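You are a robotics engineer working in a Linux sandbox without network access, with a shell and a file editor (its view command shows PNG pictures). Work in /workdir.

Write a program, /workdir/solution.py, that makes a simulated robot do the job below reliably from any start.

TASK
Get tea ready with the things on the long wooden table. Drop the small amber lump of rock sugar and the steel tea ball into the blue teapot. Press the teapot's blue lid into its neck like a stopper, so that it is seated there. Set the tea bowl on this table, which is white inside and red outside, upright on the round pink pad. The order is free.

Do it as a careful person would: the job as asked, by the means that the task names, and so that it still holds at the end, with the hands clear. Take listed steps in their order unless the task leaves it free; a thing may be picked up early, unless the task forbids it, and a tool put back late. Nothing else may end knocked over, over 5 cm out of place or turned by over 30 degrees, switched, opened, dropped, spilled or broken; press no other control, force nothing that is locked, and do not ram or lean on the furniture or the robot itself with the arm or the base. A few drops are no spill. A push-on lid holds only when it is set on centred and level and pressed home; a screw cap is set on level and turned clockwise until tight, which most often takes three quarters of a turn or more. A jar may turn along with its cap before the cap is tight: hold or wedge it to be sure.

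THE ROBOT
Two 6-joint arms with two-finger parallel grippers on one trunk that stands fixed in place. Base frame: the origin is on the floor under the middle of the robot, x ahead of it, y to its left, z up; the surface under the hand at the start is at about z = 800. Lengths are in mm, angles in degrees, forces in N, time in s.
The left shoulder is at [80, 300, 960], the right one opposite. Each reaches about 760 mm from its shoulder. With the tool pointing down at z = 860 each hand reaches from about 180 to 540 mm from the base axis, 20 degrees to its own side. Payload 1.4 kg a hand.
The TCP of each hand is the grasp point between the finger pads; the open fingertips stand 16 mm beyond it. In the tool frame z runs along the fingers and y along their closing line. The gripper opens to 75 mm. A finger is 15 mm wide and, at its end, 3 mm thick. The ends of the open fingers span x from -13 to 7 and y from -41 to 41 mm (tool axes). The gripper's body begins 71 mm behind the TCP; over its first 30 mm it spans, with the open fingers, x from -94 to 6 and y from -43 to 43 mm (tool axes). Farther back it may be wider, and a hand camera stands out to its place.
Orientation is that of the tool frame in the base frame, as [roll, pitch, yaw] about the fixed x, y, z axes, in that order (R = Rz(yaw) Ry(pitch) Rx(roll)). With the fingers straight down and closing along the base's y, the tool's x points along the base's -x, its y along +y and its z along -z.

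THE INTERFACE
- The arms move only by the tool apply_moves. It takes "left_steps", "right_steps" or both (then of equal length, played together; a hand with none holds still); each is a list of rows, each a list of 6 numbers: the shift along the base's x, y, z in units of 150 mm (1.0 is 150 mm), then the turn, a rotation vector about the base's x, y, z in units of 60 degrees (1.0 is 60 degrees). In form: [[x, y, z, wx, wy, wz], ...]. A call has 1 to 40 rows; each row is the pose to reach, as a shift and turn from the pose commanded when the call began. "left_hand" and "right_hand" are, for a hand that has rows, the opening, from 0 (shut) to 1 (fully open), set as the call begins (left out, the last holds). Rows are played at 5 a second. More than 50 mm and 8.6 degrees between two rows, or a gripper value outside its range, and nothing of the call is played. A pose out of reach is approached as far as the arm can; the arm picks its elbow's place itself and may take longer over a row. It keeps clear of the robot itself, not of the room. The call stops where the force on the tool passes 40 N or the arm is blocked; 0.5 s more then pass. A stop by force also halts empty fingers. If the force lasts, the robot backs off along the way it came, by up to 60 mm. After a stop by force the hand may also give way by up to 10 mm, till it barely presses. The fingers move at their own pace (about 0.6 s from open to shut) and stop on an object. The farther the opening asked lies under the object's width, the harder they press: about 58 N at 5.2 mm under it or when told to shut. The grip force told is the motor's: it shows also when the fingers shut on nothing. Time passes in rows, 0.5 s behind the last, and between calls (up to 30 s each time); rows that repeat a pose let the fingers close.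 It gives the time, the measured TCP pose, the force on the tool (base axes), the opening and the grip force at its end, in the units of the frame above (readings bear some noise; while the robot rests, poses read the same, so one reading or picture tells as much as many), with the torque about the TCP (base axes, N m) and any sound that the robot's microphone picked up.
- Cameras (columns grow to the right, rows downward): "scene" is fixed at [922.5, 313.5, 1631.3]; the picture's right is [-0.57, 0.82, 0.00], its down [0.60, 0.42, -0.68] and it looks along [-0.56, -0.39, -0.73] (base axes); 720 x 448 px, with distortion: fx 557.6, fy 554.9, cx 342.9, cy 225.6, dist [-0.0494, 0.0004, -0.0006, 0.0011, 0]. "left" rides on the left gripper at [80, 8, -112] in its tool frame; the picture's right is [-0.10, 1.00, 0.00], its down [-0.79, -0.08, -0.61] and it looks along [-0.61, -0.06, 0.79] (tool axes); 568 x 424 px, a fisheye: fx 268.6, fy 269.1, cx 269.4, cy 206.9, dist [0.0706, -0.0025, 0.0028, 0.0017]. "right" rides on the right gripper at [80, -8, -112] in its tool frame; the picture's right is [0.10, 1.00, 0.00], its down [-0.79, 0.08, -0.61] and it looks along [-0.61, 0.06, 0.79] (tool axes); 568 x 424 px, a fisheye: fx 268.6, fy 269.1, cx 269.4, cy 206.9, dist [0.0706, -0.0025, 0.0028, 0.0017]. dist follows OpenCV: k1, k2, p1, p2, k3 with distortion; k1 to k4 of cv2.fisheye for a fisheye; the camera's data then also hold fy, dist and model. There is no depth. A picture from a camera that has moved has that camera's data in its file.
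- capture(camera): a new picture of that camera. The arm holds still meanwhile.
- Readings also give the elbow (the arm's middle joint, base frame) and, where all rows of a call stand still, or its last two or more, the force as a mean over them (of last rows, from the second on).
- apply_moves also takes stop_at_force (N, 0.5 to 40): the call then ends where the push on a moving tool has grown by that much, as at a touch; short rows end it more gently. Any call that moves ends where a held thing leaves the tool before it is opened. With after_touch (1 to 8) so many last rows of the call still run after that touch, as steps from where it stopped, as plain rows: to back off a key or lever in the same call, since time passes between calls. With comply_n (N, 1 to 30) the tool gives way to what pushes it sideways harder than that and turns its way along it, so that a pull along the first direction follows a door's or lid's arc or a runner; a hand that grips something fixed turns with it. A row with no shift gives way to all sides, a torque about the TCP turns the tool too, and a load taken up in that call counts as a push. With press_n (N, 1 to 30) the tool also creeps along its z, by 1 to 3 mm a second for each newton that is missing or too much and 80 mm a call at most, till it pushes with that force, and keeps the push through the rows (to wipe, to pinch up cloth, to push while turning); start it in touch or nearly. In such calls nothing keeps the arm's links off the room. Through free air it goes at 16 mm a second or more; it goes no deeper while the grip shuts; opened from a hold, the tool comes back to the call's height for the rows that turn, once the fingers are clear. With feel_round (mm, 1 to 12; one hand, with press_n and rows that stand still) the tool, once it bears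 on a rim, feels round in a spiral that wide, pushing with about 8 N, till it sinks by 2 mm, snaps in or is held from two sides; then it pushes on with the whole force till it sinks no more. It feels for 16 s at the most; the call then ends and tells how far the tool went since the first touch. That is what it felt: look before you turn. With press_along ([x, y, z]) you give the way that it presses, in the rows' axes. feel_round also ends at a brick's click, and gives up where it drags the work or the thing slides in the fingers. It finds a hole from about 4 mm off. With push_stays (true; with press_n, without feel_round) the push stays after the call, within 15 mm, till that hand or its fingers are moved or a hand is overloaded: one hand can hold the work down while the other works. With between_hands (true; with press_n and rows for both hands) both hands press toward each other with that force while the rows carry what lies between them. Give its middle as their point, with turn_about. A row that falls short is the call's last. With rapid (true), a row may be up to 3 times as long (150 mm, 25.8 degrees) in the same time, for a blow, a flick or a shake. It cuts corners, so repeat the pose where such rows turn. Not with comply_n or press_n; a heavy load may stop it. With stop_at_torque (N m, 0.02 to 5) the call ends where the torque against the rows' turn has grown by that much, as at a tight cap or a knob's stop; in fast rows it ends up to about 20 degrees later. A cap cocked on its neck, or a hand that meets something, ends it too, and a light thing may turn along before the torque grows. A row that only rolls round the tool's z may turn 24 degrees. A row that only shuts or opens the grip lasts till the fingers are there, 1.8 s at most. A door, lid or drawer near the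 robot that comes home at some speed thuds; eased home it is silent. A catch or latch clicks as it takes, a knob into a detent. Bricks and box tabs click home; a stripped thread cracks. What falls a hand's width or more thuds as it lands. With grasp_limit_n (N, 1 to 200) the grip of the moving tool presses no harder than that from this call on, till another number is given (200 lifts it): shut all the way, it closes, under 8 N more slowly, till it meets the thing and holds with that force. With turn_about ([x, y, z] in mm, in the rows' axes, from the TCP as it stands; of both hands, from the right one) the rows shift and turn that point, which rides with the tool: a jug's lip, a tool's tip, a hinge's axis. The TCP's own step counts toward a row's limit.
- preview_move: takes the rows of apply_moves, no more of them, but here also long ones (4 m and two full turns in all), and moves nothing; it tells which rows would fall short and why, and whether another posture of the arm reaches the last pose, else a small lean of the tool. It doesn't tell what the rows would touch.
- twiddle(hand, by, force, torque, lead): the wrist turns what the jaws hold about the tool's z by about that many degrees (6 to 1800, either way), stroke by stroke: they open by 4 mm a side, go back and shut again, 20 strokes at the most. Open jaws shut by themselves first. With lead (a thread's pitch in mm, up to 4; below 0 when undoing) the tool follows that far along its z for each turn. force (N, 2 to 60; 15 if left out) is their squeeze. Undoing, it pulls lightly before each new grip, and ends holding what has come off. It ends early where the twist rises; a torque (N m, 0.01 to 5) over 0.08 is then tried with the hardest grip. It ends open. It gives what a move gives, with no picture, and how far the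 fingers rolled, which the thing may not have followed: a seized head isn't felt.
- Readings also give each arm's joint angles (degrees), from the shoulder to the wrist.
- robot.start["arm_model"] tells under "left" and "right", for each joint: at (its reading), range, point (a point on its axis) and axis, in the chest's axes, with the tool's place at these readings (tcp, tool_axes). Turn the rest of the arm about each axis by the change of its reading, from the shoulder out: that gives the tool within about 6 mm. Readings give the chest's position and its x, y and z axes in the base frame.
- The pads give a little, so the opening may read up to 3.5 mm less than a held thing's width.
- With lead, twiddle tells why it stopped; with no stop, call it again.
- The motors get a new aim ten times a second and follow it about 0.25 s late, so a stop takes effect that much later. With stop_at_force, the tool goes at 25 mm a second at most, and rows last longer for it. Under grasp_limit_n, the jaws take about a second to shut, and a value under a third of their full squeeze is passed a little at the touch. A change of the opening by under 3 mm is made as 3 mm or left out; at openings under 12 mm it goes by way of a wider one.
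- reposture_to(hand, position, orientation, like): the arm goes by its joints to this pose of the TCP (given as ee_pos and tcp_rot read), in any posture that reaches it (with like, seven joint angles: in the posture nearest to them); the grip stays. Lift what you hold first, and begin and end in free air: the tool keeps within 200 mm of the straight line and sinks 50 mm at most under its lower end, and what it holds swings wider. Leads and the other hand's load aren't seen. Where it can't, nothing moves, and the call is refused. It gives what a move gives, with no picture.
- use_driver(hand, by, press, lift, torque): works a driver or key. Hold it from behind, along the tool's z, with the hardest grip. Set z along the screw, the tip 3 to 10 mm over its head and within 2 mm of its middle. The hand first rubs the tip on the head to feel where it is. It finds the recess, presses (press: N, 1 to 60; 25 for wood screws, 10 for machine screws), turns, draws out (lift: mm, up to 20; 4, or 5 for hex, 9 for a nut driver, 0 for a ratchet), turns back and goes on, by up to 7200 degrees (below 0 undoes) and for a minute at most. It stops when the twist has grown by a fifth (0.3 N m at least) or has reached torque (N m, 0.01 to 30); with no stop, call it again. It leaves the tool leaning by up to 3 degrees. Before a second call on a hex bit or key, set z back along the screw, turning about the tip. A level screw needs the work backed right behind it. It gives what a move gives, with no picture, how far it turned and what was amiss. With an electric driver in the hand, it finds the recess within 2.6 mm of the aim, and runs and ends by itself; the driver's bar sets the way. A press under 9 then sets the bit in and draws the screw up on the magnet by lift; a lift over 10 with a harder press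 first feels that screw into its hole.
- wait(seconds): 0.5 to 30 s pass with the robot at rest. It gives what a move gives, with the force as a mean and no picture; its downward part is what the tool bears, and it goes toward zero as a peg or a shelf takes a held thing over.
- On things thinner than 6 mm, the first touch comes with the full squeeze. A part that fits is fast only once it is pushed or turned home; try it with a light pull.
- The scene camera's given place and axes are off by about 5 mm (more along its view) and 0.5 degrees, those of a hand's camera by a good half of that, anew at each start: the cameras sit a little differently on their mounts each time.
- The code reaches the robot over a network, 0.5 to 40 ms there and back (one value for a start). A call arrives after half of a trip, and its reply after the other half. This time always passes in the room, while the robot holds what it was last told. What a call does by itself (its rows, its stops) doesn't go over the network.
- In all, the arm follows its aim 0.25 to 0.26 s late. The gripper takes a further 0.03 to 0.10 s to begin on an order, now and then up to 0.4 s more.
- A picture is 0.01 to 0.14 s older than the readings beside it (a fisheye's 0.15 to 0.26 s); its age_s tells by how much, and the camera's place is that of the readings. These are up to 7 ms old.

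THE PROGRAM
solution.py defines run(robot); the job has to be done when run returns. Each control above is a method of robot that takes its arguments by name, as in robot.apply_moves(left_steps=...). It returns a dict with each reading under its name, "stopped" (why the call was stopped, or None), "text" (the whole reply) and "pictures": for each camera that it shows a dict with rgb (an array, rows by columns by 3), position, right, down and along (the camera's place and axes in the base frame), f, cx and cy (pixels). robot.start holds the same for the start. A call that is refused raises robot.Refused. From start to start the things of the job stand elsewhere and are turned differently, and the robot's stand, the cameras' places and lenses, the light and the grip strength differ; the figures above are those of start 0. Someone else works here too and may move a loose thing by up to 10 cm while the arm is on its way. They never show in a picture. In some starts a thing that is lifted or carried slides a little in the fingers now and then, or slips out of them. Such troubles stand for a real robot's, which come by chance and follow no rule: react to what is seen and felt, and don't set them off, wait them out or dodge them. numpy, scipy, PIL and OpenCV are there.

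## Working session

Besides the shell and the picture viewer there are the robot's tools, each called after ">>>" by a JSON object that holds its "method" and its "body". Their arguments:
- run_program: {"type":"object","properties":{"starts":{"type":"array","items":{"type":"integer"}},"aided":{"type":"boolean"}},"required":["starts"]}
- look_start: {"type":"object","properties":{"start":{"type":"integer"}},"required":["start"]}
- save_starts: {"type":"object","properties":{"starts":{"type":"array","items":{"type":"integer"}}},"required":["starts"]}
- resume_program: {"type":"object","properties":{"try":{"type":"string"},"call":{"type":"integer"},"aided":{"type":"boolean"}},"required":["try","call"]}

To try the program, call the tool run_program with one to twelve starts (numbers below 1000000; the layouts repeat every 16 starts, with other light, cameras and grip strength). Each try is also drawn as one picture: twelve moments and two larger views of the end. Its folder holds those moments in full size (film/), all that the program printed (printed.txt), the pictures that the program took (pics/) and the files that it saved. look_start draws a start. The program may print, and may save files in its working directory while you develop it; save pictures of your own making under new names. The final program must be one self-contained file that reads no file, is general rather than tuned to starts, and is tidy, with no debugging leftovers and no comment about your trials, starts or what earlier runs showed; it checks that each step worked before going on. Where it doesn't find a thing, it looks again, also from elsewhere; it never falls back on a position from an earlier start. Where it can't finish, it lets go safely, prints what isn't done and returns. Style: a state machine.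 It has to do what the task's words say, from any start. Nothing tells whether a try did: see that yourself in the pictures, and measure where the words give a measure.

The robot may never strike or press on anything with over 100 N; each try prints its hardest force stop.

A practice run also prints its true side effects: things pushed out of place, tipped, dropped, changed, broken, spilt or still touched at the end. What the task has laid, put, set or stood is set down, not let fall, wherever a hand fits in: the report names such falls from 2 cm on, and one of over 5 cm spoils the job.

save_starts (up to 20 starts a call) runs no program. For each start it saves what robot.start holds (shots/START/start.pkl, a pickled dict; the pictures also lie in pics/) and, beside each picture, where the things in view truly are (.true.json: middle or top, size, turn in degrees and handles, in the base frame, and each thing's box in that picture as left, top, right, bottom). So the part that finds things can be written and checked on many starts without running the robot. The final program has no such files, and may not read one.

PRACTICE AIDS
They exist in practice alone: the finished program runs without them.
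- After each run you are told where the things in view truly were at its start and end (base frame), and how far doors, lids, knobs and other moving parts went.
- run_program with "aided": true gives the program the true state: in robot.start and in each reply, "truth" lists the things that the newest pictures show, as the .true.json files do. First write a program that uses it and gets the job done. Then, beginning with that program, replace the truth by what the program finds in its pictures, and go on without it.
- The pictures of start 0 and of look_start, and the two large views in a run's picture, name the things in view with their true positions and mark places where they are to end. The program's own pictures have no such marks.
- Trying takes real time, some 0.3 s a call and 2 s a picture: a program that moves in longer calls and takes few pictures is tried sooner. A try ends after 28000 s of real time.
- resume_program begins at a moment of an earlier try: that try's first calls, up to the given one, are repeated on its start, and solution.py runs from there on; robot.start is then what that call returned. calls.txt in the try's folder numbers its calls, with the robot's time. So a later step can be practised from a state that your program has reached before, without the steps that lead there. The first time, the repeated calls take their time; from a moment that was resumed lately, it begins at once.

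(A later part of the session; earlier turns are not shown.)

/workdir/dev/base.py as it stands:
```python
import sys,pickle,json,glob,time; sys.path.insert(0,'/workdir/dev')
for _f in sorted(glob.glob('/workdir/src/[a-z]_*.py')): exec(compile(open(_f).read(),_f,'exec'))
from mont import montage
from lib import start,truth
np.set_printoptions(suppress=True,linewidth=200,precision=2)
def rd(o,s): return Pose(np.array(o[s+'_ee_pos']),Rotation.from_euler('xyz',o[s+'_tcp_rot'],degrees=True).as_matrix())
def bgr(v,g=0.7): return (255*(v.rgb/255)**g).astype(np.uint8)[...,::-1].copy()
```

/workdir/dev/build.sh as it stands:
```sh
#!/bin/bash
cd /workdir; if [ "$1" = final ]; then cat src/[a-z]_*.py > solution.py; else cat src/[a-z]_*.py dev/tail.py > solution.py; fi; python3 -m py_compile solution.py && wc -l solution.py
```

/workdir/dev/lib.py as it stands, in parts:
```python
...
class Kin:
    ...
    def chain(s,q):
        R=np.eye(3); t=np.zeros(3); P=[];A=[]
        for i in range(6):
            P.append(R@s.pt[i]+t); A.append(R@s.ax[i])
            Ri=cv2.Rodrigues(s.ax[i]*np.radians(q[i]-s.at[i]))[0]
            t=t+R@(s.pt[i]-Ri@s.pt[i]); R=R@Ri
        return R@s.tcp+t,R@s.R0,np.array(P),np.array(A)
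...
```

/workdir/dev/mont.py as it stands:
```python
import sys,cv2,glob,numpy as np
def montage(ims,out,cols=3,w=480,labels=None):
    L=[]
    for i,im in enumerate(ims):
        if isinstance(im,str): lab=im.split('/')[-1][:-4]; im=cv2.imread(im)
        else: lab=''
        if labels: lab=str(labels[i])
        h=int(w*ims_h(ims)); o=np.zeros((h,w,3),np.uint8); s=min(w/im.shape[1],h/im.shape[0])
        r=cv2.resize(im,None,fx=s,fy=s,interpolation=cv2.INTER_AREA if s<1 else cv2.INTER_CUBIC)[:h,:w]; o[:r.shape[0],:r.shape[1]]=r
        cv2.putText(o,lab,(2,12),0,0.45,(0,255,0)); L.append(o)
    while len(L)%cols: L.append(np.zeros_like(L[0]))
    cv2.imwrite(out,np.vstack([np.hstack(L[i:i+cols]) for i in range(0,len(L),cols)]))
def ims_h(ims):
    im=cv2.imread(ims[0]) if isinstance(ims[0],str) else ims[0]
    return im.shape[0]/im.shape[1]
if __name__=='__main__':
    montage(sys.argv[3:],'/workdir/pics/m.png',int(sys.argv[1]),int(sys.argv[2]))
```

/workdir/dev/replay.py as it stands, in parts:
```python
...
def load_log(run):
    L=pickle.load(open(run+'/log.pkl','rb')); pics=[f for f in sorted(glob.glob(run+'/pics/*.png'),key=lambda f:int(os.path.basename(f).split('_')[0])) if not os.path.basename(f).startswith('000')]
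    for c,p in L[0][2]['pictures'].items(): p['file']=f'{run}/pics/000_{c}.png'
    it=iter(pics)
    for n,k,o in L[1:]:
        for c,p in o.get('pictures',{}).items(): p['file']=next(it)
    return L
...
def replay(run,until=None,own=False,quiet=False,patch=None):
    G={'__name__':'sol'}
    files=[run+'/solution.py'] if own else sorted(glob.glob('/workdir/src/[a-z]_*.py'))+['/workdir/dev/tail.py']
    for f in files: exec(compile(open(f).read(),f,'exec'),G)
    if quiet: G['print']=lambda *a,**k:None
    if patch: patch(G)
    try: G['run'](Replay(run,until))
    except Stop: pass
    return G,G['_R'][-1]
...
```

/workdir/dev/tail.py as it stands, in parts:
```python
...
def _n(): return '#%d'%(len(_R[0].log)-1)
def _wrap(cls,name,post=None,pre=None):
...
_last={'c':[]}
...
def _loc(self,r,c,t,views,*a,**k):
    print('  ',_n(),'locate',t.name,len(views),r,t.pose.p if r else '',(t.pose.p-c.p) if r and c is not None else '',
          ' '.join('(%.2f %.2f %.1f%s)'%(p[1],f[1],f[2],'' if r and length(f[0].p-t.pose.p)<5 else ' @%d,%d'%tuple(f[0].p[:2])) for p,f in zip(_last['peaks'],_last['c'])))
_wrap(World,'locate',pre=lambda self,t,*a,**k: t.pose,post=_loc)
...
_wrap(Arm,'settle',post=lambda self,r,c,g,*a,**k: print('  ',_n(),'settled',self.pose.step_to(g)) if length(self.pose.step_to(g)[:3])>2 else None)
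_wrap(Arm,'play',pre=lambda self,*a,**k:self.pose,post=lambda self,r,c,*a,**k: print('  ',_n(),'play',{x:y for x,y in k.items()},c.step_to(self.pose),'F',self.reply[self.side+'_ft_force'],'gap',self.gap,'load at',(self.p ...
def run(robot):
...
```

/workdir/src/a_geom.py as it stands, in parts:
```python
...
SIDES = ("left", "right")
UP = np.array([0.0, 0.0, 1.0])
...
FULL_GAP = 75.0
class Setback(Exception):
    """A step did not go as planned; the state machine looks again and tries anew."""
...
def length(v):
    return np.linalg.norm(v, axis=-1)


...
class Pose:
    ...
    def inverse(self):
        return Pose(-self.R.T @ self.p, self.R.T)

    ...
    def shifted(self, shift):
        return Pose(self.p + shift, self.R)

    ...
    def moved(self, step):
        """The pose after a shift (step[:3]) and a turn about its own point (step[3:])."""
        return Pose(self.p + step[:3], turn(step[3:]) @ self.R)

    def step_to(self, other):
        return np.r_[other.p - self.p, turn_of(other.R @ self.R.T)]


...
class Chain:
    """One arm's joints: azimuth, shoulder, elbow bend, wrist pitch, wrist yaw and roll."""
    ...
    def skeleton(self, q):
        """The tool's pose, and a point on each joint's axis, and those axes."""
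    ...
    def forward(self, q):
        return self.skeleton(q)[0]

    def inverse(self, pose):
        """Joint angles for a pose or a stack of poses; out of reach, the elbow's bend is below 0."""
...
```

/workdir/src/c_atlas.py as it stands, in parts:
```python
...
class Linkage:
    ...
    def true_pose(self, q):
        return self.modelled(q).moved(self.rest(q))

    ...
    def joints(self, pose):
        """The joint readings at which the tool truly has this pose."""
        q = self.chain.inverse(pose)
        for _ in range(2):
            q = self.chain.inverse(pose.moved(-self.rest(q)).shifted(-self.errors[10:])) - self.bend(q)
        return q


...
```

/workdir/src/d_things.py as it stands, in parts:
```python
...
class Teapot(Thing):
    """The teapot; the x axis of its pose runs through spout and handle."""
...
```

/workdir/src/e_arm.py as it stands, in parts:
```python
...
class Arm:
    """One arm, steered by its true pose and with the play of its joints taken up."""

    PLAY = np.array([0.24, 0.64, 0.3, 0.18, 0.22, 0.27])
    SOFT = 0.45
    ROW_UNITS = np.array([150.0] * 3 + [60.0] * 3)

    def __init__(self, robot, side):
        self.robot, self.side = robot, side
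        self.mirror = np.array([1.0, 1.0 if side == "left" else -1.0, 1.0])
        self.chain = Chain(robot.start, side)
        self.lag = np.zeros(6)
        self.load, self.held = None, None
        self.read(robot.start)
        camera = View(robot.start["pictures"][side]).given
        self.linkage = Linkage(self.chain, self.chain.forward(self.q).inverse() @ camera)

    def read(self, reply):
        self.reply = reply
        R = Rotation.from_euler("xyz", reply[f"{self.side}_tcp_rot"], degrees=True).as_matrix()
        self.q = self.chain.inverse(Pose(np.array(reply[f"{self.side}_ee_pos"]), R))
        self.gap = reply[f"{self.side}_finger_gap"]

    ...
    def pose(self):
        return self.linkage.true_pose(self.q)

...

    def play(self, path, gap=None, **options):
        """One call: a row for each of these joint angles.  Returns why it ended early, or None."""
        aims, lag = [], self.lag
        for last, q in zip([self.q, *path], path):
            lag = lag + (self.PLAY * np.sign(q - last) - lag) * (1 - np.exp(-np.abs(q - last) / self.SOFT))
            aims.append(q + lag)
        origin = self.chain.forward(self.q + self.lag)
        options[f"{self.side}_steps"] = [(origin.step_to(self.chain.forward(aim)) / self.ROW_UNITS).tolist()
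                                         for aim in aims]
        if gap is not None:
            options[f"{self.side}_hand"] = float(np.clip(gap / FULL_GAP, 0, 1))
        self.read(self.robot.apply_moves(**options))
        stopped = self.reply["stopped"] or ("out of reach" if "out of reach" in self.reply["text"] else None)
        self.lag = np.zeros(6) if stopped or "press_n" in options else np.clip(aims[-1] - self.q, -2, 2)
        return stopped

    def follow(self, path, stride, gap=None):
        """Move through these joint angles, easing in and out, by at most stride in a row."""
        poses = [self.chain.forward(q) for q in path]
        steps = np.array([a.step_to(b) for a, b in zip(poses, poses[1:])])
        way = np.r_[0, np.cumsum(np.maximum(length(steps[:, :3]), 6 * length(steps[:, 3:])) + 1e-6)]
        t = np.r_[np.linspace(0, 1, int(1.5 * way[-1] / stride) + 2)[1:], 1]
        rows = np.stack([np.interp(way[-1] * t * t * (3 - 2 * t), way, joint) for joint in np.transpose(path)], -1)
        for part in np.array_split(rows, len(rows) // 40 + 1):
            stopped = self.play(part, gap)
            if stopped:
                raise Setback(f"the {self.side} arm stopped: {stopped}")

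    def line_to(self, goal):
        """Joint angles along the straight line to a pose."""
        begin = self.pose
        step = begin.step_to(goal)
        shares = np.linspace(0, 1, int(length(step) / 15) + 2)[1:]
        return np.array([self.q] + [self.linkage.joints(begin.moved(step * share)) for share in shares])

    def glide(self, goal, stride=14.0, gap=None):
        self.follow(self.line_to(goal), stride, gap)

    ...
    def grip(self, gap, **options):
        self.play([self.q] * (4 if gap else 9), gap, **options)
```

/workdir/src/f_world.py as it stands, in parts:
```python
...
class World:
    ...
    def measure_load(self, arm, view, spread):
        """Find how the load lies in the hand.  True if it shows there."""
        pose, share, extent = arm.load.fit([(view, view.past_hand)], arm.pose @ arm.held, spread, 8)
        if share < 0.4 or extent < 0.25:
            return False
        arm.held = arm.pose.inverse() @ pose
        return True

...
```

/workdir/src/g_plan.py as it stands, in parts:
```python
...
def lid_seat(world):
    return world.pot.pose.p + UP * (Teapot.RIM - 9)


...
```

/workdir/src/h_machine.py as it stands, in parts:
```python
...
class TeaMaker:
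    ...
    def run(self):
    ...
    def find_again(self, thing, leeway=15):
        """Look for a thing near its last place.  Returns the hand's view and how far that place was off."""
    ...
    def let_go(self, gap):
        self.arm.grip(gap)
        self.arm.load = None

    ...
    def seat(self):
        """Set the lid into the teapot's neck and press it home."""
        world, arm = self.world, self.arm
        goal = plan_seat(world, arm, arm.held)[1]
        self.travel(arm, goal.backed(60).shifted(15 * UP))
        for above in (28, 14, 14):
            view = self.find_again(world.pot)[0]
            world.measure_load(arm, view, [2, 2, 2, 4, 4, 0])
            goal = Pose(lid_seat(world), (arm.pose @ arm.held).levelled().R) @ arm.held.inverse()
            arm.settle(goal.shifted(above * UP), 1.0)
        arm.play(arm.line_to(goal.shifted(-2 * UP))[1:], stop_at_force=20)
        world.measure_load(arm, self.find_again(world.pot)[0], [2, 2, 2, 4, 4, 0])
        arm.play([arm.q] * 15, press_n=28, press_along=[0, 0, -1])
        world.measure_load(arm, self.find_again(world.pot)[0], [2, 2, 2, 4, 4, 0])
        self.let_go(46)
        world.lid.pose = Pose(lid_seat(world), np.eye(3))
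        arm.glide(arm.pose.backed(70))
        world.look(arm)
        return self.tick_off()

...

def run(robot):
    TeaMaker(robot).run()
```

```bash
cd /workdir && cat > dev/t_lag.py <<'EOF'
exec(open('/workdir/dev/base.py').read())
from replay import load_log
L=load_log(sys.argv[1]); st=L[0][2]; a,b=int(sys.argv[2]),int(sys.argv[3])
for s in SIDES:
    ch=Chain(st,s); cmd=rd(st,s)
    for i,(n,k,o) in enumerate(L):
        if n!='apply_moves' or s+'_steps' not in k: continue
        cmd=cmd.moved(np.array(k[s+'_steps'][-1])*Arm.ROW_UNITS)
        q=ch.inverse(rd(o,s))
        if o['stopped']: cmd=rd(o,s)
        if 'press_n' in k: cmd=cmd.shifted(-80*UP)
        if a<=i<=b: print(i,s[0],len(k[s+'_steps']),'q',q.round(1),'lag',(ch.inverse(cmd)-q).round(1),o[s+'_ft_force'])
EOF
python3 dev/t_lag.py runs/015_start3 96 134
```

```text
96 r 2 q [41.4 43.3 37.7 73.6 -0.9  0.5] lag [-0.  -0.6  0.7 -0.8  0.4 -0.1] [4.2, 2.5, 1.8]
98 r 15 q [41.4 36.2 53.2 58.6 -0.9  0.5] lag [-0.   6.6  3.3 -3.9  0.4 -0.2] [-5.3, -4.4, 19.9]
100 r 4 q [41.4 39.7 54.3 48.9 -0.6  0.4] lag [-0.   3.1  2.2  5.7  0.1  0. ] [0.8, 0.9, 6.3]
101 r 9 q [41.6 32.3 64.4 53.8 -0.6  0.4] lag [ 0.  -0.2  0.8  3.8  0.2  0.1] [4.8, 3.9, 0.7]
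103 r 26 q [-40.9  12.8  76.5  87.8  -1.1  -6.5] lag [-0.1 -0.6  0.4 -0.1 -0.1 -0. ] [3.8, -1.7, 1.1]
105 r 26 q [ 53.5  -1.9 118.   36.7  -5.1  88.7] lag [ 0.1  0.8 -0.1  0.  -0.  -0. ] [0.7, -1.3, 0.7]
107 r 6 q [ 54.1   5.6 116.2  28.8  -4.3  89.3] lag [ 0.   0.8 -0.7 -0.5  0.2 -0. ] [-0.7, -3.3, 0.5]
108 r 3 q [ 54.    5.8 115.8  28.7  -4.2  89.1] lag [ 0.2  0.7 -0.8 -0.   0.2 -0. ] [-2.1, -3.2, -1.3]
109 r 3 q [ 54.3   5.9 115.7  28.6  -4.1  89.3] lag [ 0.   0.7 -0.8  0.2  0.2 -0.2] [-4.1, -4.2, -0.3]
110 r 3 q [ 54.3   6.  115.6  28.7  -4.   89.1] lag [-0.1  0.6 -0.7  0.3  0.1 -0.2] [-1.1, -2.8, -0.5]
111 r 3 q [ 54.2   6.1 115.3  29.3  -4.   89.1] lag [-0.1  0.5 -0.5 -0.1  0.2 -0.1] [-2.9, -1.7, -0.2]
113 r 6 q [ 53.9  14.3 114.8  21.2  -4.1  89.1] lag [ 0.1  0.6 -0.5 -0.4  0.2  0.1] [-2.7, -3.2, 0.3]
114 r 3 q [ 54.1  14.3 114.7  21.5  -3.9  89.1] lag [-0.   0.8 -0.4 -0.2  0.   0.2] [-1.8, -2.8, -0.5]
115 r 3 q [ 53.9  14.6 114.5  21.4  -4.1  89.2] lag [ 0.1  0.5 -0.3 -0.2  0.2  0.2] [-1.4, -2.5, 0.4]
116 r 3 q [ 54.   14.6 114.5  21.3  -4.1  89.4] lag [ 0.1  0.5 -0.3 -0.1  0.2 -0. ] [-2.3, -2.9, 0.6]
117 r 3 q [ 54.   14.6 114.5  21.3  -4.1  89.4] lag [ 0.1  0.6 -0.3 -0.   0.2 -0.4] [-0.6, -1.8, 0.6]
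119 r 3 q [ 54.   14.7 114.5  21.4  -4.2  89.1] lag [ 0.2  0.5 -0.2 -0.1  0.3 -0.1] [-0.6, -1.6, 0.3]
120 r 3 q [ 54.1  14.6 114.4  21.4  -4.2  89.1] lag [ 0.2  0.3 -0.2 -0.2  0.3  0.3] [-0.8, -1.4, 0.4]
121 r 3 q [ 54.2  14.7 114.4  21.3  -4.1  89.5] lag [ 0.2  0.2 -0.2 -0.1  0.3  0. ] [-0.1, -2.4, -0.5]
122 r 3 q [ 54.2  14.6 114.5  21.2  -4.   89.4] lag [ 0.1  0.1 -0.2  0.   0.2 -0.1] [0.1, -0.3, -0.3]
123 r 3 q [ 54.2  14.6 114.4  21.2  -4.1  89.3] lag [ 0.1  0.1 -0.2 -0.   0.3  0. ] [-0.2, -0.6, 0.7]
124 r 9 q [ 54.3  14.6 114.5  21.7  -3.8  89.3] lag [ 0.1  0.1 -0.2 -0.5  0.  -0.1] [0.1, 0.0, -1.0]
125 r 5 q [ 54.1   9.5 112.4  29.4  -3.8  89.3] lag [ 0.2 -0.8 -0.7 -0.7 -0.1 -0.1] [0.5, 0.1, -2.9]
127 r 34 q [ 22.3  55.2  33.9  68.7   0.5 101.5] lag [-0.1  0.5 -0.6 -0.7  0.  -0. ] [-2.8, -2.0, -0.7]
129 r 9 q [ 22.3  56.1  38.5  60.6   0.3 101.1] lag [ 0.   0.6  0.4 -1.2 -0.1  0.1] [0.0, -0.3, 1.7]
131 r 4 q [ 22.4  56.1  39.3  59.4   0.5 101.1] lag [-0.1  0.6 -0.4  0.1 -0.2  0. ] [0.6, -0.4, 1.2]
132 r 9 q [ 22.6  45.2  44.4  64.2   0.3 101.3] lag [ 0.1 -0.9 -0.3  0.1 -0.2  0.2] [0.2, 0.3, -1.8]
134 r 22 q [-37.6   9.1  70.3  91.5  -3.6  -2.6] lag [-0.  -0.3  0.2  0.4 -0.1 -0.3] [3.9, -1.4, 1.6]
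```

```bash
cd /workdir && python3 - <<'EOF' 2>&1 | tail -20
import sys; sys.path.insert(0,'dev')
from replay import *
S={}
def patch(G):
    f=G['Arm'].settle
    def g(self,goal,*a): S['goal']=goal; return f(self,goal,*a)
    G['Arm'].settle=g
G,M=replay('runs/015_start3',122,own=False,quiet=True,patch=patch)
np.set_printoptions(precision=2)
a=M.arm; g=S['goal']; l=a.linkage; q=l.joints(g)
print(q,a.q,l.true_pose(q).step_to(g),a.pose.step_to(g)); print(l.errors,l.anchor)
print(a.line_to(g))
print(a.chain.forward(a.chain.inverse(g)).step_to(g))
EOF
```

```text
[ 54.22  14.62 113.43  22.79  -2.41  89.38] [ 54.24  14.63 114.47  21.19  -4.05  89.37] [ 0.  0.  0.  0. -0.  0.] [ 4.87 -1.53  1.26 -1.26 -0.86 -0.81]
[ 0.45 -0.26  0.68 -0.17  1.45  0.68 -0.   -0.03  0.37  0.43 -0.5   0.42 -1.01] (array([ 54.04,  14.63, 114.55,  21.32,  -4.13,  89.4 ]), array([ 0.93, -2.39, -1.14, -1.08, -0.27, -0.06]))
[[ 54.24  14.63 114.47  21.19  -4.05  89.37]
 [ 54.22  14.62 113.43  22.79  -2.41  89.38]]
[ 0.  0.  0.  0. -0.  0.]
```

```bash
cd /workdir
python3 - <<'EOF'
p='/workdir/src/e_arm.py'; s=open(p).read()
s=s.replace('''    SOFT = 0.45
''','''    STIFFNESS = np.radians([80.0, 80.0, 80.0, 10.0, 10.0, 10.0])
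''')
s=s.replace('''        self.lag = np.zeros(6)
        self.load, self.held = None, None
        self.read(robot.start)
''','''        self.load, self.held = None, None
        self.read(robot.start)
        self.aim, self.sag = self.q, np.zeros(6)
''')
old=s[s.index("    def play(self"):s.index("    def follow(self")]
new='''    def play(self, aims, gap=None, **options):
        """One call, with a row for each of these commanded joint angles."""
        origin = self.chain.forward(self.aim)
        options[f"{self.side}_steps"] = [(origin.step_to(self.chain.forward(aim)) / self.ROW_UNITS).tolist()
                                         for aim in aims]
        if gap is not None:
            options[f"{self.side}_hand"] = float(np.clip(gap / FULL_GAP, 0, 1))
        self.read(self.robot.apply_moves(**options))
        if self.reply["stopped"] or "out of reach" in self.reply["text"]:
            self.aim = self.q
            raise Setback(f"the {self.side} arm has stopped: {self.reply['stopped'] or 'out of reach'}")
        self.aim = aims[-1]

    def lead(self, path, gap=None):
        """Move through these joint angles, aiming ahead by the joints' play and by their sag."""
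        aims, lag = [], self.aim - self.sag - self.q
        for last, q in zip([self.q, *path], path):
            lag = lag + (self.PLAY * np.sign(q - last) - lag) * (1 - np.exp(-np.abs(q - last) / 0.45))
            aims.append(q + self.sag + lag)
        self.play(aims, gap)
        lag = self.aim - self.sag - self.q
        self.sag = np.clip(self.sag + 0.6 * (lag - np.clip(lag, -self.PLAY, self.PLAY)), -2, 2)

'''
s=s.replace(old,new)
s=s.replace('''            stopped = self.play(part, gap)
            if stopped:
                raise Setback(f"the {self.side} arm stopped: {stopped}")
''','''            self.lead(part, gap)
''')
s=s.replace('''        self.play([self.q] * (4 if gap else 9), gap, **options)
''','''        self.play([self.aim] * (4 if gap else 9), gap, **options)

    def exert(self, force):
        """Push on what the tool touches with this force for a moment.  Returns how far the tool went."""
        tool, points, axes = self.chain.skeleton(self.q)
        torques = np.sum(axes * np.cross(tool.p - points, force), -1) / 1000
        before, rest = self.pose, self.aim
        peak = np.clip(self.q + self.sag + torques / self.STIFFNESS, self.chain.LOW + 1, self.chain.HIGH - 1)
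        self.play(list(np.linspace(rest, peak, 12)) + [peak] * 3)
        way = self.pose.p - before.p
        self.play(list(np.linspace(peak, rest, 10)) + [rest])
        return way
''')
open(p,'w').write(s)

p='/workdir/src/h_machine.py'; s=open(p).read()
old=s[s.index("        arm.play(arm.line_to(goal.shifted(-2 * UP))"):s.index("        self.let_go(46)")]
new='''        for f in (0, 8, 16, 32):
            arm.glide(goal.shifted(-2 * UP), 5)
            world.measure_load(arm, self.find_again(world.pot)[0], [2, 2, 2, 4, 4, 0])
            if f:
                arm.exert(-f * UP)
                world.measure_load(arm, self.find_again(world.pot)[0], [2, 2, 2, 4, 4, 0])
            sag, p0 = arm.sag, arm.pose
            arm.glide(arm.pose.shifted(10 * UP), 5)
            print("PULL", f, p0.step_to(arm.pose), arm.reply[arm.side + "_ft_force"])
            arm.sag = sag
            world.measure_load(arm, self.find_again(world.pot)[0], [2, 2, 2, 4, 4, 0])
        arm.glide(goal.shifted(-2 * UP), 5)
        arm.exert(-32 * UP)
'''
s=s.replace(old,new)
open(p,'w').write(s)
p='/workdir/src/g_plan.py'; s=open(p).read()
s=s.replace("UP * (Teapot.RIM - 9)","UP * (Teapot.RIM - 12)")
open(p,'w').write(s)
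p='/workdir/dev/tail.py'; s=open(p).read()
i=s.index("_wrap(Arm,'play'"); j=s.index("def run(robot)")
s=s[:i]+'''_wrap(Arm,'play',pre=lambda self,*a,**k:(self.pose,self.aim),post=lambda self,r,c,*a,**k: print('  ',_n(),'push',c[0].step_to(self.pose),'lag',self.aim-self.q,'F',self.reply[self.side+'_ft_force'],self.reply[self.side+'_torque']) if max(np.abs(self.aim-self.q).max(),np.abs(c[1]-self.chain.inverse(c[0])).max()-2.5)>2.5 else None)
'''+s[j:]
s=s.replace("' '.join('(%.2f %.2f %.1f%s)'%(p[1],f[1],f[2],'' if r and length(f[0].p-t.pose.p)<5 else ' @%d,%d'%tuple(f[0].p[:2])) for p,f in zip(_last['peaks'],_last['c'])))","' '.join('(%.2f %.2f %.1f%s)'%(p[1],f[1],f[2],'' if r and length(f[0].p-t.pose.p)<5 else ' @%d,%d'%tuple(f[0].p[:2])) for p,f in zip(_last['peaks'],_last['c']) if f[1]>.25 or not r))")
open(p,'w').write(s)
EOF
dev/build.sh
```

```text
1385 solution.py
```

>>> {"method": "run_program", "body": {"starts": [3,1], "aided": true}}

```text
start 3: the program ran to its end; ended at 238 s after 129 calls; force stops 0; side effects: none; picture: runs/016_start3/film.png
truly, at the start (base frame, mm): rock sugar lump middle [587.0, 213.0, 808.0], turned 61.0 degrees; teapot middle [446.0, 46.0, 858.0], turned 89.0 degrees; filled tea ball middle [477.0, 294.0, 832.0], turned -102.0 degrees; teapot lid middle [451.0, -220.0, 827.0], turned -122.0 degrees; tea bowl middle [290.0, 90.0, 827.0], turned 90.0 degrees; quilted pot pad middle [690.0, -15.0, 807.0]
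truly, at the end (base frame, mm): teapot middle [446.0, 46.0, 858.0], turned 89.0 degrees; filled tea ball middle [476.0, 25.0, 833.0], turned -140.0 degrees; teapot lid middle [447.0, 43.0, 931.0], turned -92.0 degrees; tea bowl middle [649.0, -33.0, 842.0], turned 25.0 degrees; quilted pot pad middle [690.0, -15.0, 807.0]
7 -0.1  9.8 -0.2  0.2 -0. ] [-5.8, -4.7, -2.9]
   #96 locate teapot 1 True [442.8  44.7 800.5] [-0.2 -0.1  0.3] (0.54 0.40 0.9) (0.48 0.38 0.5 @478,84)
   #96 load True [-0.4  0.1  0.5  0.1 -0.5 -0.1] at [444.2  45.8 913.9] tilt 2.8 fit 0.65 0.87
   #98 locate teapot 1 True [442.6  44.7 800.3] [-0.1 -0.  -0.2] (0.56 0.41 1.0) (0.63 0.28 1.2 @416,19)
   #98 load True [-1.4 -0.1 -0.  -0.1  3.2  0. ] at [445.4  46.7 904.8] tilt 0.5 fit 0.46 0.87
   #99 push [ -3.1  -2.9 -14.5  -1.4   1.7   0.2] lag [ 0.   9.7  7.1 11.3  0.5  0.1] F [1.7, 2.0, 27.9] [0.06, -0.1, -0.02]
   #100 push [ 3.   3.4 14.   1.7 -2.  -0.2] lag [-0.   0.3 -0.3  0.3  0.   0.1] F [-4.7, -4.4, -2.6] [0.03, -0.05, 0.01]
   #101 locate teapot 1 True [442.5  44.4 800.6] [-0.1 -0.3  0.3] (0.54 0.45 1.0) (0.56 0.39 0.5 @491,79)
   #101 load True [ 1.3  0.   0.2  0.1 -2.9 -0. ] at [444.9  46.3 903.8] tilt 3.1 fit 0.46 0.87
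PULL 32 [-0.4 -1.   6.9 -0.3  0.3 -0. ] [-5.7, -5.0, -2.9]
   #103 locate teapot 1 True [442.8  44.6 800.2] [ 0.3  0.2 -0.4] (0.54 0.40 0.9) (0.45 0.39 0.5 @480,86)
   #103 load True [ 0.5  0.  -0.7  0.2  0.3 -0.1] at [443.4  44.9 911.4] tilt 2.4 fit 0.63 0.87
   #105 push [ -3.5  -3.3 -14.   -1.4   1.5   0.2] lag [ 0.  10.1  6.7 11.8  0.3  0. ] F [1.1, 2.1, 27.8] [0.09, -0.09, -0.01]
   #106 push [ 2.6  3.4 13.8  1.4 -1.7 -0.1] lag [-0.   0.6  0.3  0.1 -0.1  0.1] F [-3.8, -4.1, 0.0] [0.05, -0.03, 0.03]
   #107 grip right 46 -> 45.8 0.0 [442.1  43.7 948.9] lean 26
#109 STATE choose ['tea bowl']
#111 STATE fetch ['tea bowl']
   #113 locate tea bowl 1 True [286.4  91.6 800.8] [-1.2  2.3  0.7] (0.82 0.94 0.9) (0.50 0.32 0.4 @151,0)
   #114 settled [ 1.7 -1.3 -0.2 -0.4 -0.1  0.1]
   #115 locate tea bowl 1 True [286.2  91.7 800.7] [-0.2  0.1 -0.1] (0.79 0.96 0.8)
   #118 locate tea bowl 1 True [286.1  91.6 800.6] [-0.1 -0.1 -0.1] (0.77 0.92 0.8)
   #119 grip right 0 -> 5.9 30.5 [274.1  39.9 843.2] lean 27
#120 STATE set_down ['tea bowl']
   #121 load True [ 0.6  5.8 -2.9 -6.9  2.9  1.4] at [283.9  91.  831.8] tilt 6.0 fit 0.92 0.65
   #123 locate pad 1 True [681.  -10.1 800.5] [-3.7  5.2  1.5] (0.63 0.50 0.4)
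   #123 load True [ 2.3  0.9  1.3 -0.6  1.5  0.6] at [640.5 -32.4 845.1] tilt 1.2 fit 0.85 0.65
   #125 load True [ 0.2  0.7 -0.1 -0.4 -0.   0. ] at [647.8 -30.5 814.7] tilt 1.8 fit 0.95 0.65
   #126 grip right 34 -> 33.4 0.0 [594.6 -39.9 861.1] lean 22
   #128 locate tea bowl 1 True [644.3 -31.3 816.1] [-3.5 -0.8  1.4] (0.81 0.79 0.9)
#128 STATE choose []
END calls 130 cpu 42

start 1: the program ran to its end; ended at 319 s after 165 calls; force stops 0; side effects: none; picture: runs/016_start1/film.png
truly, at the start (base frame, mm): rock sugar lump middle [526.0, 119.0, 808.0], turned -22.0 degrees; teapot middle [470.0, -130.0, 858.0], turned 90.0 degrees; filled tea ball middle [427.0, 188.0, 832.0], turned 170.0 degrees; teapot lid middle [489.0, -327.0, 827.0], turned 50.0 degrees; tea bowl middle [337.0, -71.0, 827.0], turned -90.0 degrees; quilted pot pad middle [740.0, -115.0, 807.0]
truly, at the end (base frame, mm): teapot middle [470.0, -130.0, 858.0], turned 90.0 degrees; teapot lid middle [469.0, -133.0, 931.0], turned 71.0 degrees; tea bowl middle [685.0, -128.0, 842.0], turned -145.0 degrees; quilted pot pad middle [740.0, -115.0, 807.0]
 -1.1  4.1 -0.4  1.   0.1] [-4.2, -2.8, -2.3]
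   #130 locate teapot 1 True [ 471.4 -132.9  800.7] [0.  0.1 0.1] (0.43 0.43 1.1)
   #130 load True [-0.2 -0.1  0.2 -0.4 -0.3  0.1] at [ 472.4 -132.6  909.2] tilt 1.3 fit 0.52 0.80
   #132 locate teapot 1 True [ 471.5 -132.9  800.6] [ 0.1  0.  -0.1] (0.42 0.46 1.1) (0.48 0.27 1.5 @440,-146)
   #132 load True [-0.3  0.   0.1  0.3 -0.3 -0.1] at [ 473.5 -131.3  905.2] tilt 0.4 fit 0.62 0.80
   #133 push [ -4.5  -2.1 -10.6  -0.7   1.9   0. ] lag [ 0.1  8.9  6.1  6.1 -0.1  0.1] F [-0.5, -0.3, 27.5] [0.16, -0.22, 0.04]
   #134 push [ 4.7  2.  10.2  0.7 -1.9 -0. ] lag [ 0.2  0.8  0.5 -0.2  0.4  0.1] F [-5.3, -2.3, 0.1] [0.02, -0.06, 0.03]
   #135 locate teapot 1 True [ 471.5 -132.9  800.5] [ 0.1 -0.1 -0.1] (0.42 0.43 1.1)
   #135 load True [-0.   0.  -0.1 -0.2 -0.1  0.1] at [ 473.8 -131.2  905.3] tilt 0.3 fit 0.58 0.80
PULL 32 [-0.9 -0.5  4.3 -0.4  0.7 -0. ] [-1.4, -0.2, -1.2]
   #137 locate teapot 1 True [ 471.5 -132.7  800.4] [-0.   0.3 -0.1] (0.41 0.40 1.1)
   #137 load True [-0.1  0.   0.1 -0.2 -0.1  0.1] at [ 472.1 -131.3  908.9] tilt 1.1 fit 0.52 0.80
   #139 push [ -4.9  -0.7 -11.   -0.5   1.6   0.2] lag [-0.1  9.2  5.8  6.2 -0.1  0.1] F [-3.5, -0.7, 28.4] [0.18, -0.22, 0.03]
   #140 push [ 5.2  0.  11.   0.7 -2.1 -0.2] lag [0.1 0.5 0.1 0.1 0.3 0.1] F [3.7, 1.9, 4.2] [-0.05, 0.13, -0.03]
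   #141 grip right 46 -> 45.8 0.1 [ 466.7 -135.1  951. ] lean 19
#143 STATE choose ['tea bowl']
#145 STATE fetch ['tea bowl']
   #147 locate tea bowl 1 True [336.8 -70.4 801.5] [-0.8  0.4  1.8] (0.74 0.85 0.9)
   #149 locate tea bowl 1 True [337.1 -70.  801. ] [ 0.3  0.4 -0.4] (0.80 0.90 0.8)
   #153 locate tea bowl 1 True [337.2 -70.  800.8] [ 0.1  0.  -0.2] (0.74 0.91 0.8)
   #155 grip right 0 -> 6.0 35.2 [ 303.  -111.5  845.6] lean 28
#156 STATE set_down ['tea bowl']
   #157 load True [-2.5  4.4 -3.2 -6.2  0.9  0.4] at [335.8 -73.4 834.5] tilt 5.4 fit 1.00 0.63
   #159 look 38 [-0.1  0.1  0.3 -0.1  0.1 -0. ]
   #159 locate pad 1 True [ 736.2 -116.4  801.6] [-1.4 -2.8  2.7] (0.68 0.44 0.4) (0.62 0.42 0.4 @728,-109)
   #159 load True [ 1.5 -1.6  3.7  0.9  0.2  0. ] at [ 675.  -130.9  842.5] tilt 1.8 fit 0.85 0.65
   #161 load True [-0.6  1.7  2.6 -0.6 -0.1 -0. ] at [ 685.7 -128.6  813.3] tilt 0.5 fit 1.00 0.65
   #162 grip right 34 -> 33.5 0.1 [ 631.7 -126.1  864.4] lean 22
   #164 locate tea bowl 1 True [ 683.8 -127.2  814.7] [-1.8  1.5  1.4] (0.81 0.79 0.9) (0.55 0.30 0.4 @724,-254)
#164 STATE choose []
END calls 166 cpu 62
```

```bash
cd /workdir && for s in 3 1; do sed -n '/STATE seat/,/grip right 46/p' runs/016_start$s/printed.txt | grep -v "locate teapot 1 True" | cut -c1-140; done; grep -n "Setback\|STATE" runs/016_start1/printed.txt | cut -c1-120 | tr '\n' ';'
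```

```text
#69 STATE seat ['lid']
   #71 look 416 [ 1.3 -0.1 -2.8 -0.6 -0.2  0. ]
   #71 load True [-1.2  0.  -0.1  0.  -2.4  0. ] at [422.9  27.3 973.3] tilt 2.6 fit 0.69 0.87
   #74 load True [ 0.1  0.1 -0.   0.  -0.1 -0. ] at [442.2  46.3 931.5] tilt 0.1 fit 0.71 0.87
   #77 load True [ 0.1 -0.1 -0.   0.   0.2 -0. ] at [442.9  45.2 916.8] tilt 0.4 fit 0.65 0.87
   #80 load True [-0.6 -0.   0.8 -0.1 -0.3  0.1] at [444.3  46.4 905.6] tilt 1.0 fit 0.52 0.87
PULL 0 [-0.5 -0.3  7.6  0.1 -0.2  0. ] [-3.4, -3.4, -3.1]
   #82 load True [-0.3  0.   0.3 -0.3 -0.6  0.1] at [444.5  46.3 913.3] tilt 1.8 fit 0.71 0.87
   #84 load True [-0.   0.   0.2  0.5  0.3 -0.3] at [446.8  48.2 905.1] tilt 1.8 fit 0.50 0.87
   #85 push [-1.5 -0.7 -2.3 -0.1  0.1 -0. ] lag [-0.1  2.3  1.9  2.9 -0.  -0.1] F [-1.5, -0.1, 6.1] [0.17, -0.1, -0.03]
   #87 load True [-1.9 -0.   0.6 -0.3  2.4  0.1] at [447.3  48.5 904.6] tilt 0.6 fit 0.50 0.87
PULL 8 [-0.9 -1.7  6.7 -0.1  0.3 -0.1] [0.9, 0.9, -0.3]
   #89 load True [ 1.   0.1 -0.2 -0.1 -3.7  0. ] at [445.1  46.5 910.7] tilt 2.9 fit 0.63 0.87
   #91 load True [ 0.2 -0.  -0.2 -0.   0.1  0. ] at [444.6  46.3 904.7] tilt 2.5 fit 0.54 0.87
   #92 push [-1.2 -1.5 -3.7 -0.3  0.4  0. ] lag [0.1 5.2 3.4 6.  0.3 0. ] F [3.0, 1.4, 14.9] [-0.01, 0.06, 0.02]
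   #93 push [ 1.6  1.1  3.4  0.1 -0.2 -0.3] lag [ 0.1  0.1  0.5 -0.5  0.1  0.1] F [-5.8, -4.5, -2.4] [0.02, -0.05, 0.01]
   #94 load True [-0.2 -0.  -0.1 -0.1 -0.5  0.1] at [444.6  46.  904.7] tilt 2.6 fit 0.44 0.87
PULL 16 [-0.7 -0.1  9.8 -0.2  0.2 -0. ] [-5.8, -4.7, -2.9]
   #96 load True [-0.4  0.1  0.5  0.1 -0.5 -0.1] at [444.2  45.8 913.9] tilt 2.8 fit 0.65 0.87
   #98 load True [-1.4 -0.1 -0.  -0.1  3.2  0. ] at [445.4  46.7 904.8] tilt 0.5 fit 0.46 0.87
   #99 push [ -3.1  -2.9 -14.5  -1.4   1.7   0.2] lag [ 0.   9.7  7.1 11.3  0.5  0.1] F [1.7, 2.0, 27.9] [0.06, -0.1, -0.02]
   #100 push [ 3.   3.4 14.   1.7 -2.  -0.2] lag [-0.   0.3 -0.3  0.3  0.   0.1] F [-4.7, -4.4, -2.6] [0.03, -0.05, 0.01]
   #101 load True [ 1.3  0.   0.2  0.1 -2.9 -0. ] at [444.9  46.3 903.8] tilt 3.1 fit 0.46 0.87
PULL 32 [-0.4 -1.   6.9 -0.3  0.3 -0. ] [-5.7, -5.0, -2.9]
   #103 load True [ 0.5  0.  -0.7  0.2  0.3 -0.1] at [443.4  44.9 911.4] tilt 2.4 fit 0.63 0.87
   #105 push [ -3.5  -3.3 -14.   -1.4   1.5   0.2] lag [ 0.  10.1  6.7 11.8  0.3  0. ] F [1.1, 2.1, 27.8] [0.09, -0.09, -0.01]
   #106 push [ 2.6  3.4 13.8  1.4 -1.7 -0.1] lag [-0.   0.6  0.3  0.1 -0.1  0.1] F [-3.8, -4.1, 0.0] [0.05, -0.03, 0.03]
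   #107 grip right 46 -> 45.8 0.0 [442.1  43.7 948.9] lean 26
#98 STATE seat ['lid']
   #100 load True [-2.1 -0.8 -0.4  0.4 -2.8 -0.1] at [ 451.4 -138.7  976.6] tilt 3.0 fit 0.80 0.83
   #106 load True [-0.2 -0.   0.4 -0.1 -0.3  0. ] at [ 471.5 -130.   932.9] tilt 0.4 fit 0.76 0.83
   #108 load True [-0.2  0.1  0.2  0.  -0.3 -0. ] at [ 471.9 -132.3  917.8] tilt 0.3 fit 0.80 0.83
   #113 load True [-0.5  0.1  0.3  0.3 -0.2 -0.1] at [ 474.6 -133.1  906.7] tilt 1.1 fit 0.58 0.83
PULL 0 [ 0.1  0.1 10.6  0.  -0.1  0.1] [-4.9, -2.9, -2.7]
   #115 load True [ 0.2 -0.  -0.  -0.2 -0.2  0.1] at [ 474.6 -133.2  917. ] tilt 1.3 fit 0.70 0.83
   #117 load True [-0.3 -0.   0.2  0.2  0.  -0.1] at [ 475.4 -132.8  906.4] tilt 1.2 fit 0.70 0.83
   #120 load True [-0.7  0.1  0.1 -0.2 -0.4  0.1] at [ 475.5 -132.4  905.9] tilt 1.7 fit 0.56 0.83
PULL 8 [-1.6 -0.6  3.8 -0.3  0.7  0. ] [-3.9, -3.3, -1.8]
   #122 load True [ 0.2 -0.1 -0.1 -0.3 -0.2  0.1] at [ 473.1 -133.5  909.3] tilt 1.1 fit 0.57 0.82
   #124 locate teapot 1 False   (0.54 0.05 1.3 @439,-193) (0.47 0.11 1.3 @437,-143) (0.40 0.03 1.1 @511,-65)
   #125 locate teapot 2 True [ 471.3 -132.9  800.9] [-0.1 -0.1  0.4] (0.63 0.38 2.8)
   #125 load True [-1.1  0.  -0.1  0.2  3.5 -0.1] at [ 476.3 -131.8  906.3] tilt 1.8 fit 0.57 0.82
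   #126 push [-1.8 -1.1 -3.   0.1  0.5 -0.1] lag [ 0.1  5.   2.9  3.7  0.1 -0. ] F [-1.2, -1.3, 14.3] [0.35, -0.32, 0.0]
   #127 push [ 1.   0.9  2.2  0.1 -0.5 -0. ] lag [0.3 0.6 0.2 0.4 0.2 0.1] F [3.0, 0.8, 3.0] [0.07, 0.06, 0.0]
   #128 load True [-0.9  0.2  0.4  0.1 -1.3 -0.1] at [ 476.4 -131.4  905.4] tilt 0.5 fit 0.58 0.80
PULL 16 [-3.4 -1.1  4.1 -0.4  1.   0.1] [-4.2, -2.8, -2.3]
   #130 load True [-0.2 -0.1  0.2 -0.4 -0.3  0.1] at [ 472.4 -132.6  909.2] tilt 1.3 fit 0.52 0.80
   #132 load True [-0.3  0.   0.1  0.3 -0.3 -0.1] at [ 473.5 -131.3  905.2] tilt 0.4 fit 0.62 0.80
   #133 push [ -4.5  -2.1 -10.6  -0.7   1.9   0. ] lag [ 0.1  8.9  6.1  6.1 -0.1  0.1] F [-0.5, -0.3, 27.5] [0.16, -0.22, 0.04]
   #134 push [ 4.7  2.  10.2  0.7 -1.9 -0. ] lag [ 0.2  0.8  0.5 -0.2  0.4  0.1] F [-5.3, -2.3, 0.1] [0.02, -0.06, 0.03]
   #135 load True [-0.   0.  -0.1 -0.2 -0.1  0.1] at [ 473.8 -131.2  905.3] tilt 0.3 fit 0.58 0.80
PULL 32 [-0.9 -0.5  4.3 -0.4  0.7 -0. ] [-1.4, -0.2, -1.2]
   #137 load True [-0.1  0.   0.1 -0.2 -0.1  0.1] at [ 472.1 -131.3  908.9] tilt 1.1 fit 0.52 0.80
   #139 push [ -4.9  -0.7 -11.   -0.5   1.6   0.2] lag [-0.1  9.2  5.8  6.2 -0.1  0.1] F [-3.5, -0.7, 28.4] [0.18, -0.22, 0.03]
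   #140 push [ 5.2  0.  11.   0.7 -2.1 -0.2] lag [0.1 0.5 0.1 0.1 0.3 0.1] F [3.7, 1.9, 4.2] [-0.05, 0.13, -0.03]
   #141 grip right 46 -> 45.8 0.1 [ 466.7 -135.1  951. ] lean 19
1:#0 STATE survey ['tea ball'];10:#13 STATE choose ['tea ball'];11:#14 STATE fetch ['tea ball'];14:Setback: the tea ball has moved;15:#16 STATE recover ['tea ball'];16:#17 STATE choose ['tea ball'];18:#19 STATE fetch ['tea ball'];24:Setback: the tea ball is not in the hand;25:#27 STATE recover ['tea ball'];27:#29 STATE choose ['tea ball'];29:#31 STATE fetch ['tea ball'];34:#42 STATE drop ['tea ball'];40:#53 STATE choose ['sugar'];41:#55 STATE fetch ['sugar'];46:#64 STATE drop ['sugar'];53:#74 STATE choose ['lid'];54:#76 STATE fetch ['lid'];60:Setback: the right arm has stopped: stopped in row 5 (right hand): the held thing left the tool; the commanded pose i;61:#86 STATE recover ['lid'];63:#88 STATE choose ['lid'];65:#90 STATE fetch ['lid'];70:#98 STATE seat ['lid'];111:#143 STATE choose ['tea bowl'];112:#145 STATE fetch ['tea bowl'];117:#156 STATE set_down ['tea bowl'];125:#164 STATE choose [];
```

```bash
cd /workdir && sed -n '11,34p' runs/016_start1/printed.txt | cut -c1-150; cat > dev/show.py <<'EOF'
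# show.py cols width run:call ... -> pics/m.png
import sys,os; sys.path.insert(0,'/workdir/dev')
from replay import *
from mont import montage
ims=[];labs=[];C={}
for a in sys.argv[3:]:
    r,cs=a.split(':'); r=glob.glob('/workdir/runs/'+r)[0]; L=C.setdefault(r,None) or load_log(r); C[r]=L
    for c in cs.split(','):
        i=int(c)
        while L[i][0]!='capture': i-=1
        im=cv2.imread(list(L[i][2]['pictures'].values())[0]['file']); ims.append((255*(im/255.)**.75).astype(np.uint8)); labs.append(r.split('/')[-1]+' #%d'%i)
if os.path.exists('/workdir/pics/m.png'): os.remove('/workdir/pics/m.png')
montage(ims,'/workdir/pics/m.png',int(sys.argv[1]),int(sys.argv[2]),labs)
EOF
python3 dev/show.py 3 560 016_start1:16,26,33 016_start3:96,101,103
```

```text
#14 STATE fetch ['tea ball']
   #16 look 442 [-1.7 -3.8 -5.7 -1.1 -0.   0.3]
   #16 locate tea ball 1 True [437.4 200.1 798.8] [10.8 11.6 -1.1] (0.37 0.42 1.0)
Setback: the tea ball has moved
#16 STATE recover ['tea ball']
#17 STATE choose ['tea ball']
   #19 locate tea ball 1 False   (0.37 0.12 1.0 @437,199)
#19 STATE fetch ['tea ball']
   #21 locate tea ball 1 True [436.4 198.4 799.3] [-1.  -1.7  0.5] (0.55 0.42 1.0) (0.38 0.38 1.0)
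   #22 settled [ 1.1  1.1  3.3  0.3 -0.3 -0.2]
   #23 locate tea ball 1 True [436.7 209.7 799.7] [ 0.3 11.3  0.4] (0.46 0.35 1.0 @437,200) (0.40 0.42 1.0) (0.32 0.28 1.0 @429,193)
   #25 locate tea ball 1 True [441.3 213.  800.5] [4.6 3.4 0.8] (0.44 0.40 1.0) (0.47 0.42 1.0 @467,255) (0.44 0.42 1.0 @472,263) (0.40 0.27 1.0 @444,
   #27 grip right 0 -> 0.0 41.6 [440.6 211.3 820.4] lean 42
Setback: the tea ball is not in the hand
#27 STATE recover ['tea ball']
   #28 grip right 70 -> 69.8 0.0 [440.  210.9 818.2] lean 42
#29 STATE choose ['tea ball']
   #31 locate tea ball 1 True [418.1 181.1 800. ]  (0.53 0.57 1.0)
#31 STATE fetch ['tea ball']
   #33 locate tea ball 1 True [417.1 181.5 800.2] [-1.   0.4  0.2] (0.66 0.43 1.0)
   #36 locate tea ball 1 True [421.3 191.2 799.3] [ 4.2  9.8 -0.9] (0.46 0.38 1.0)
   #38 locate tea ball 1 True [418.4 184.2 797.6] [-2.9 -7.  -1.6] (0.48 0.32 1.0 @422,194) (0.37 0.38 1.0 @425,198) (0.33 0.47 1.0)
   #41 grip right 0 -> 38.5 16.7 [416.2 179.4 819.4] lean 33
#42 STATE drop ['tea ball']
```

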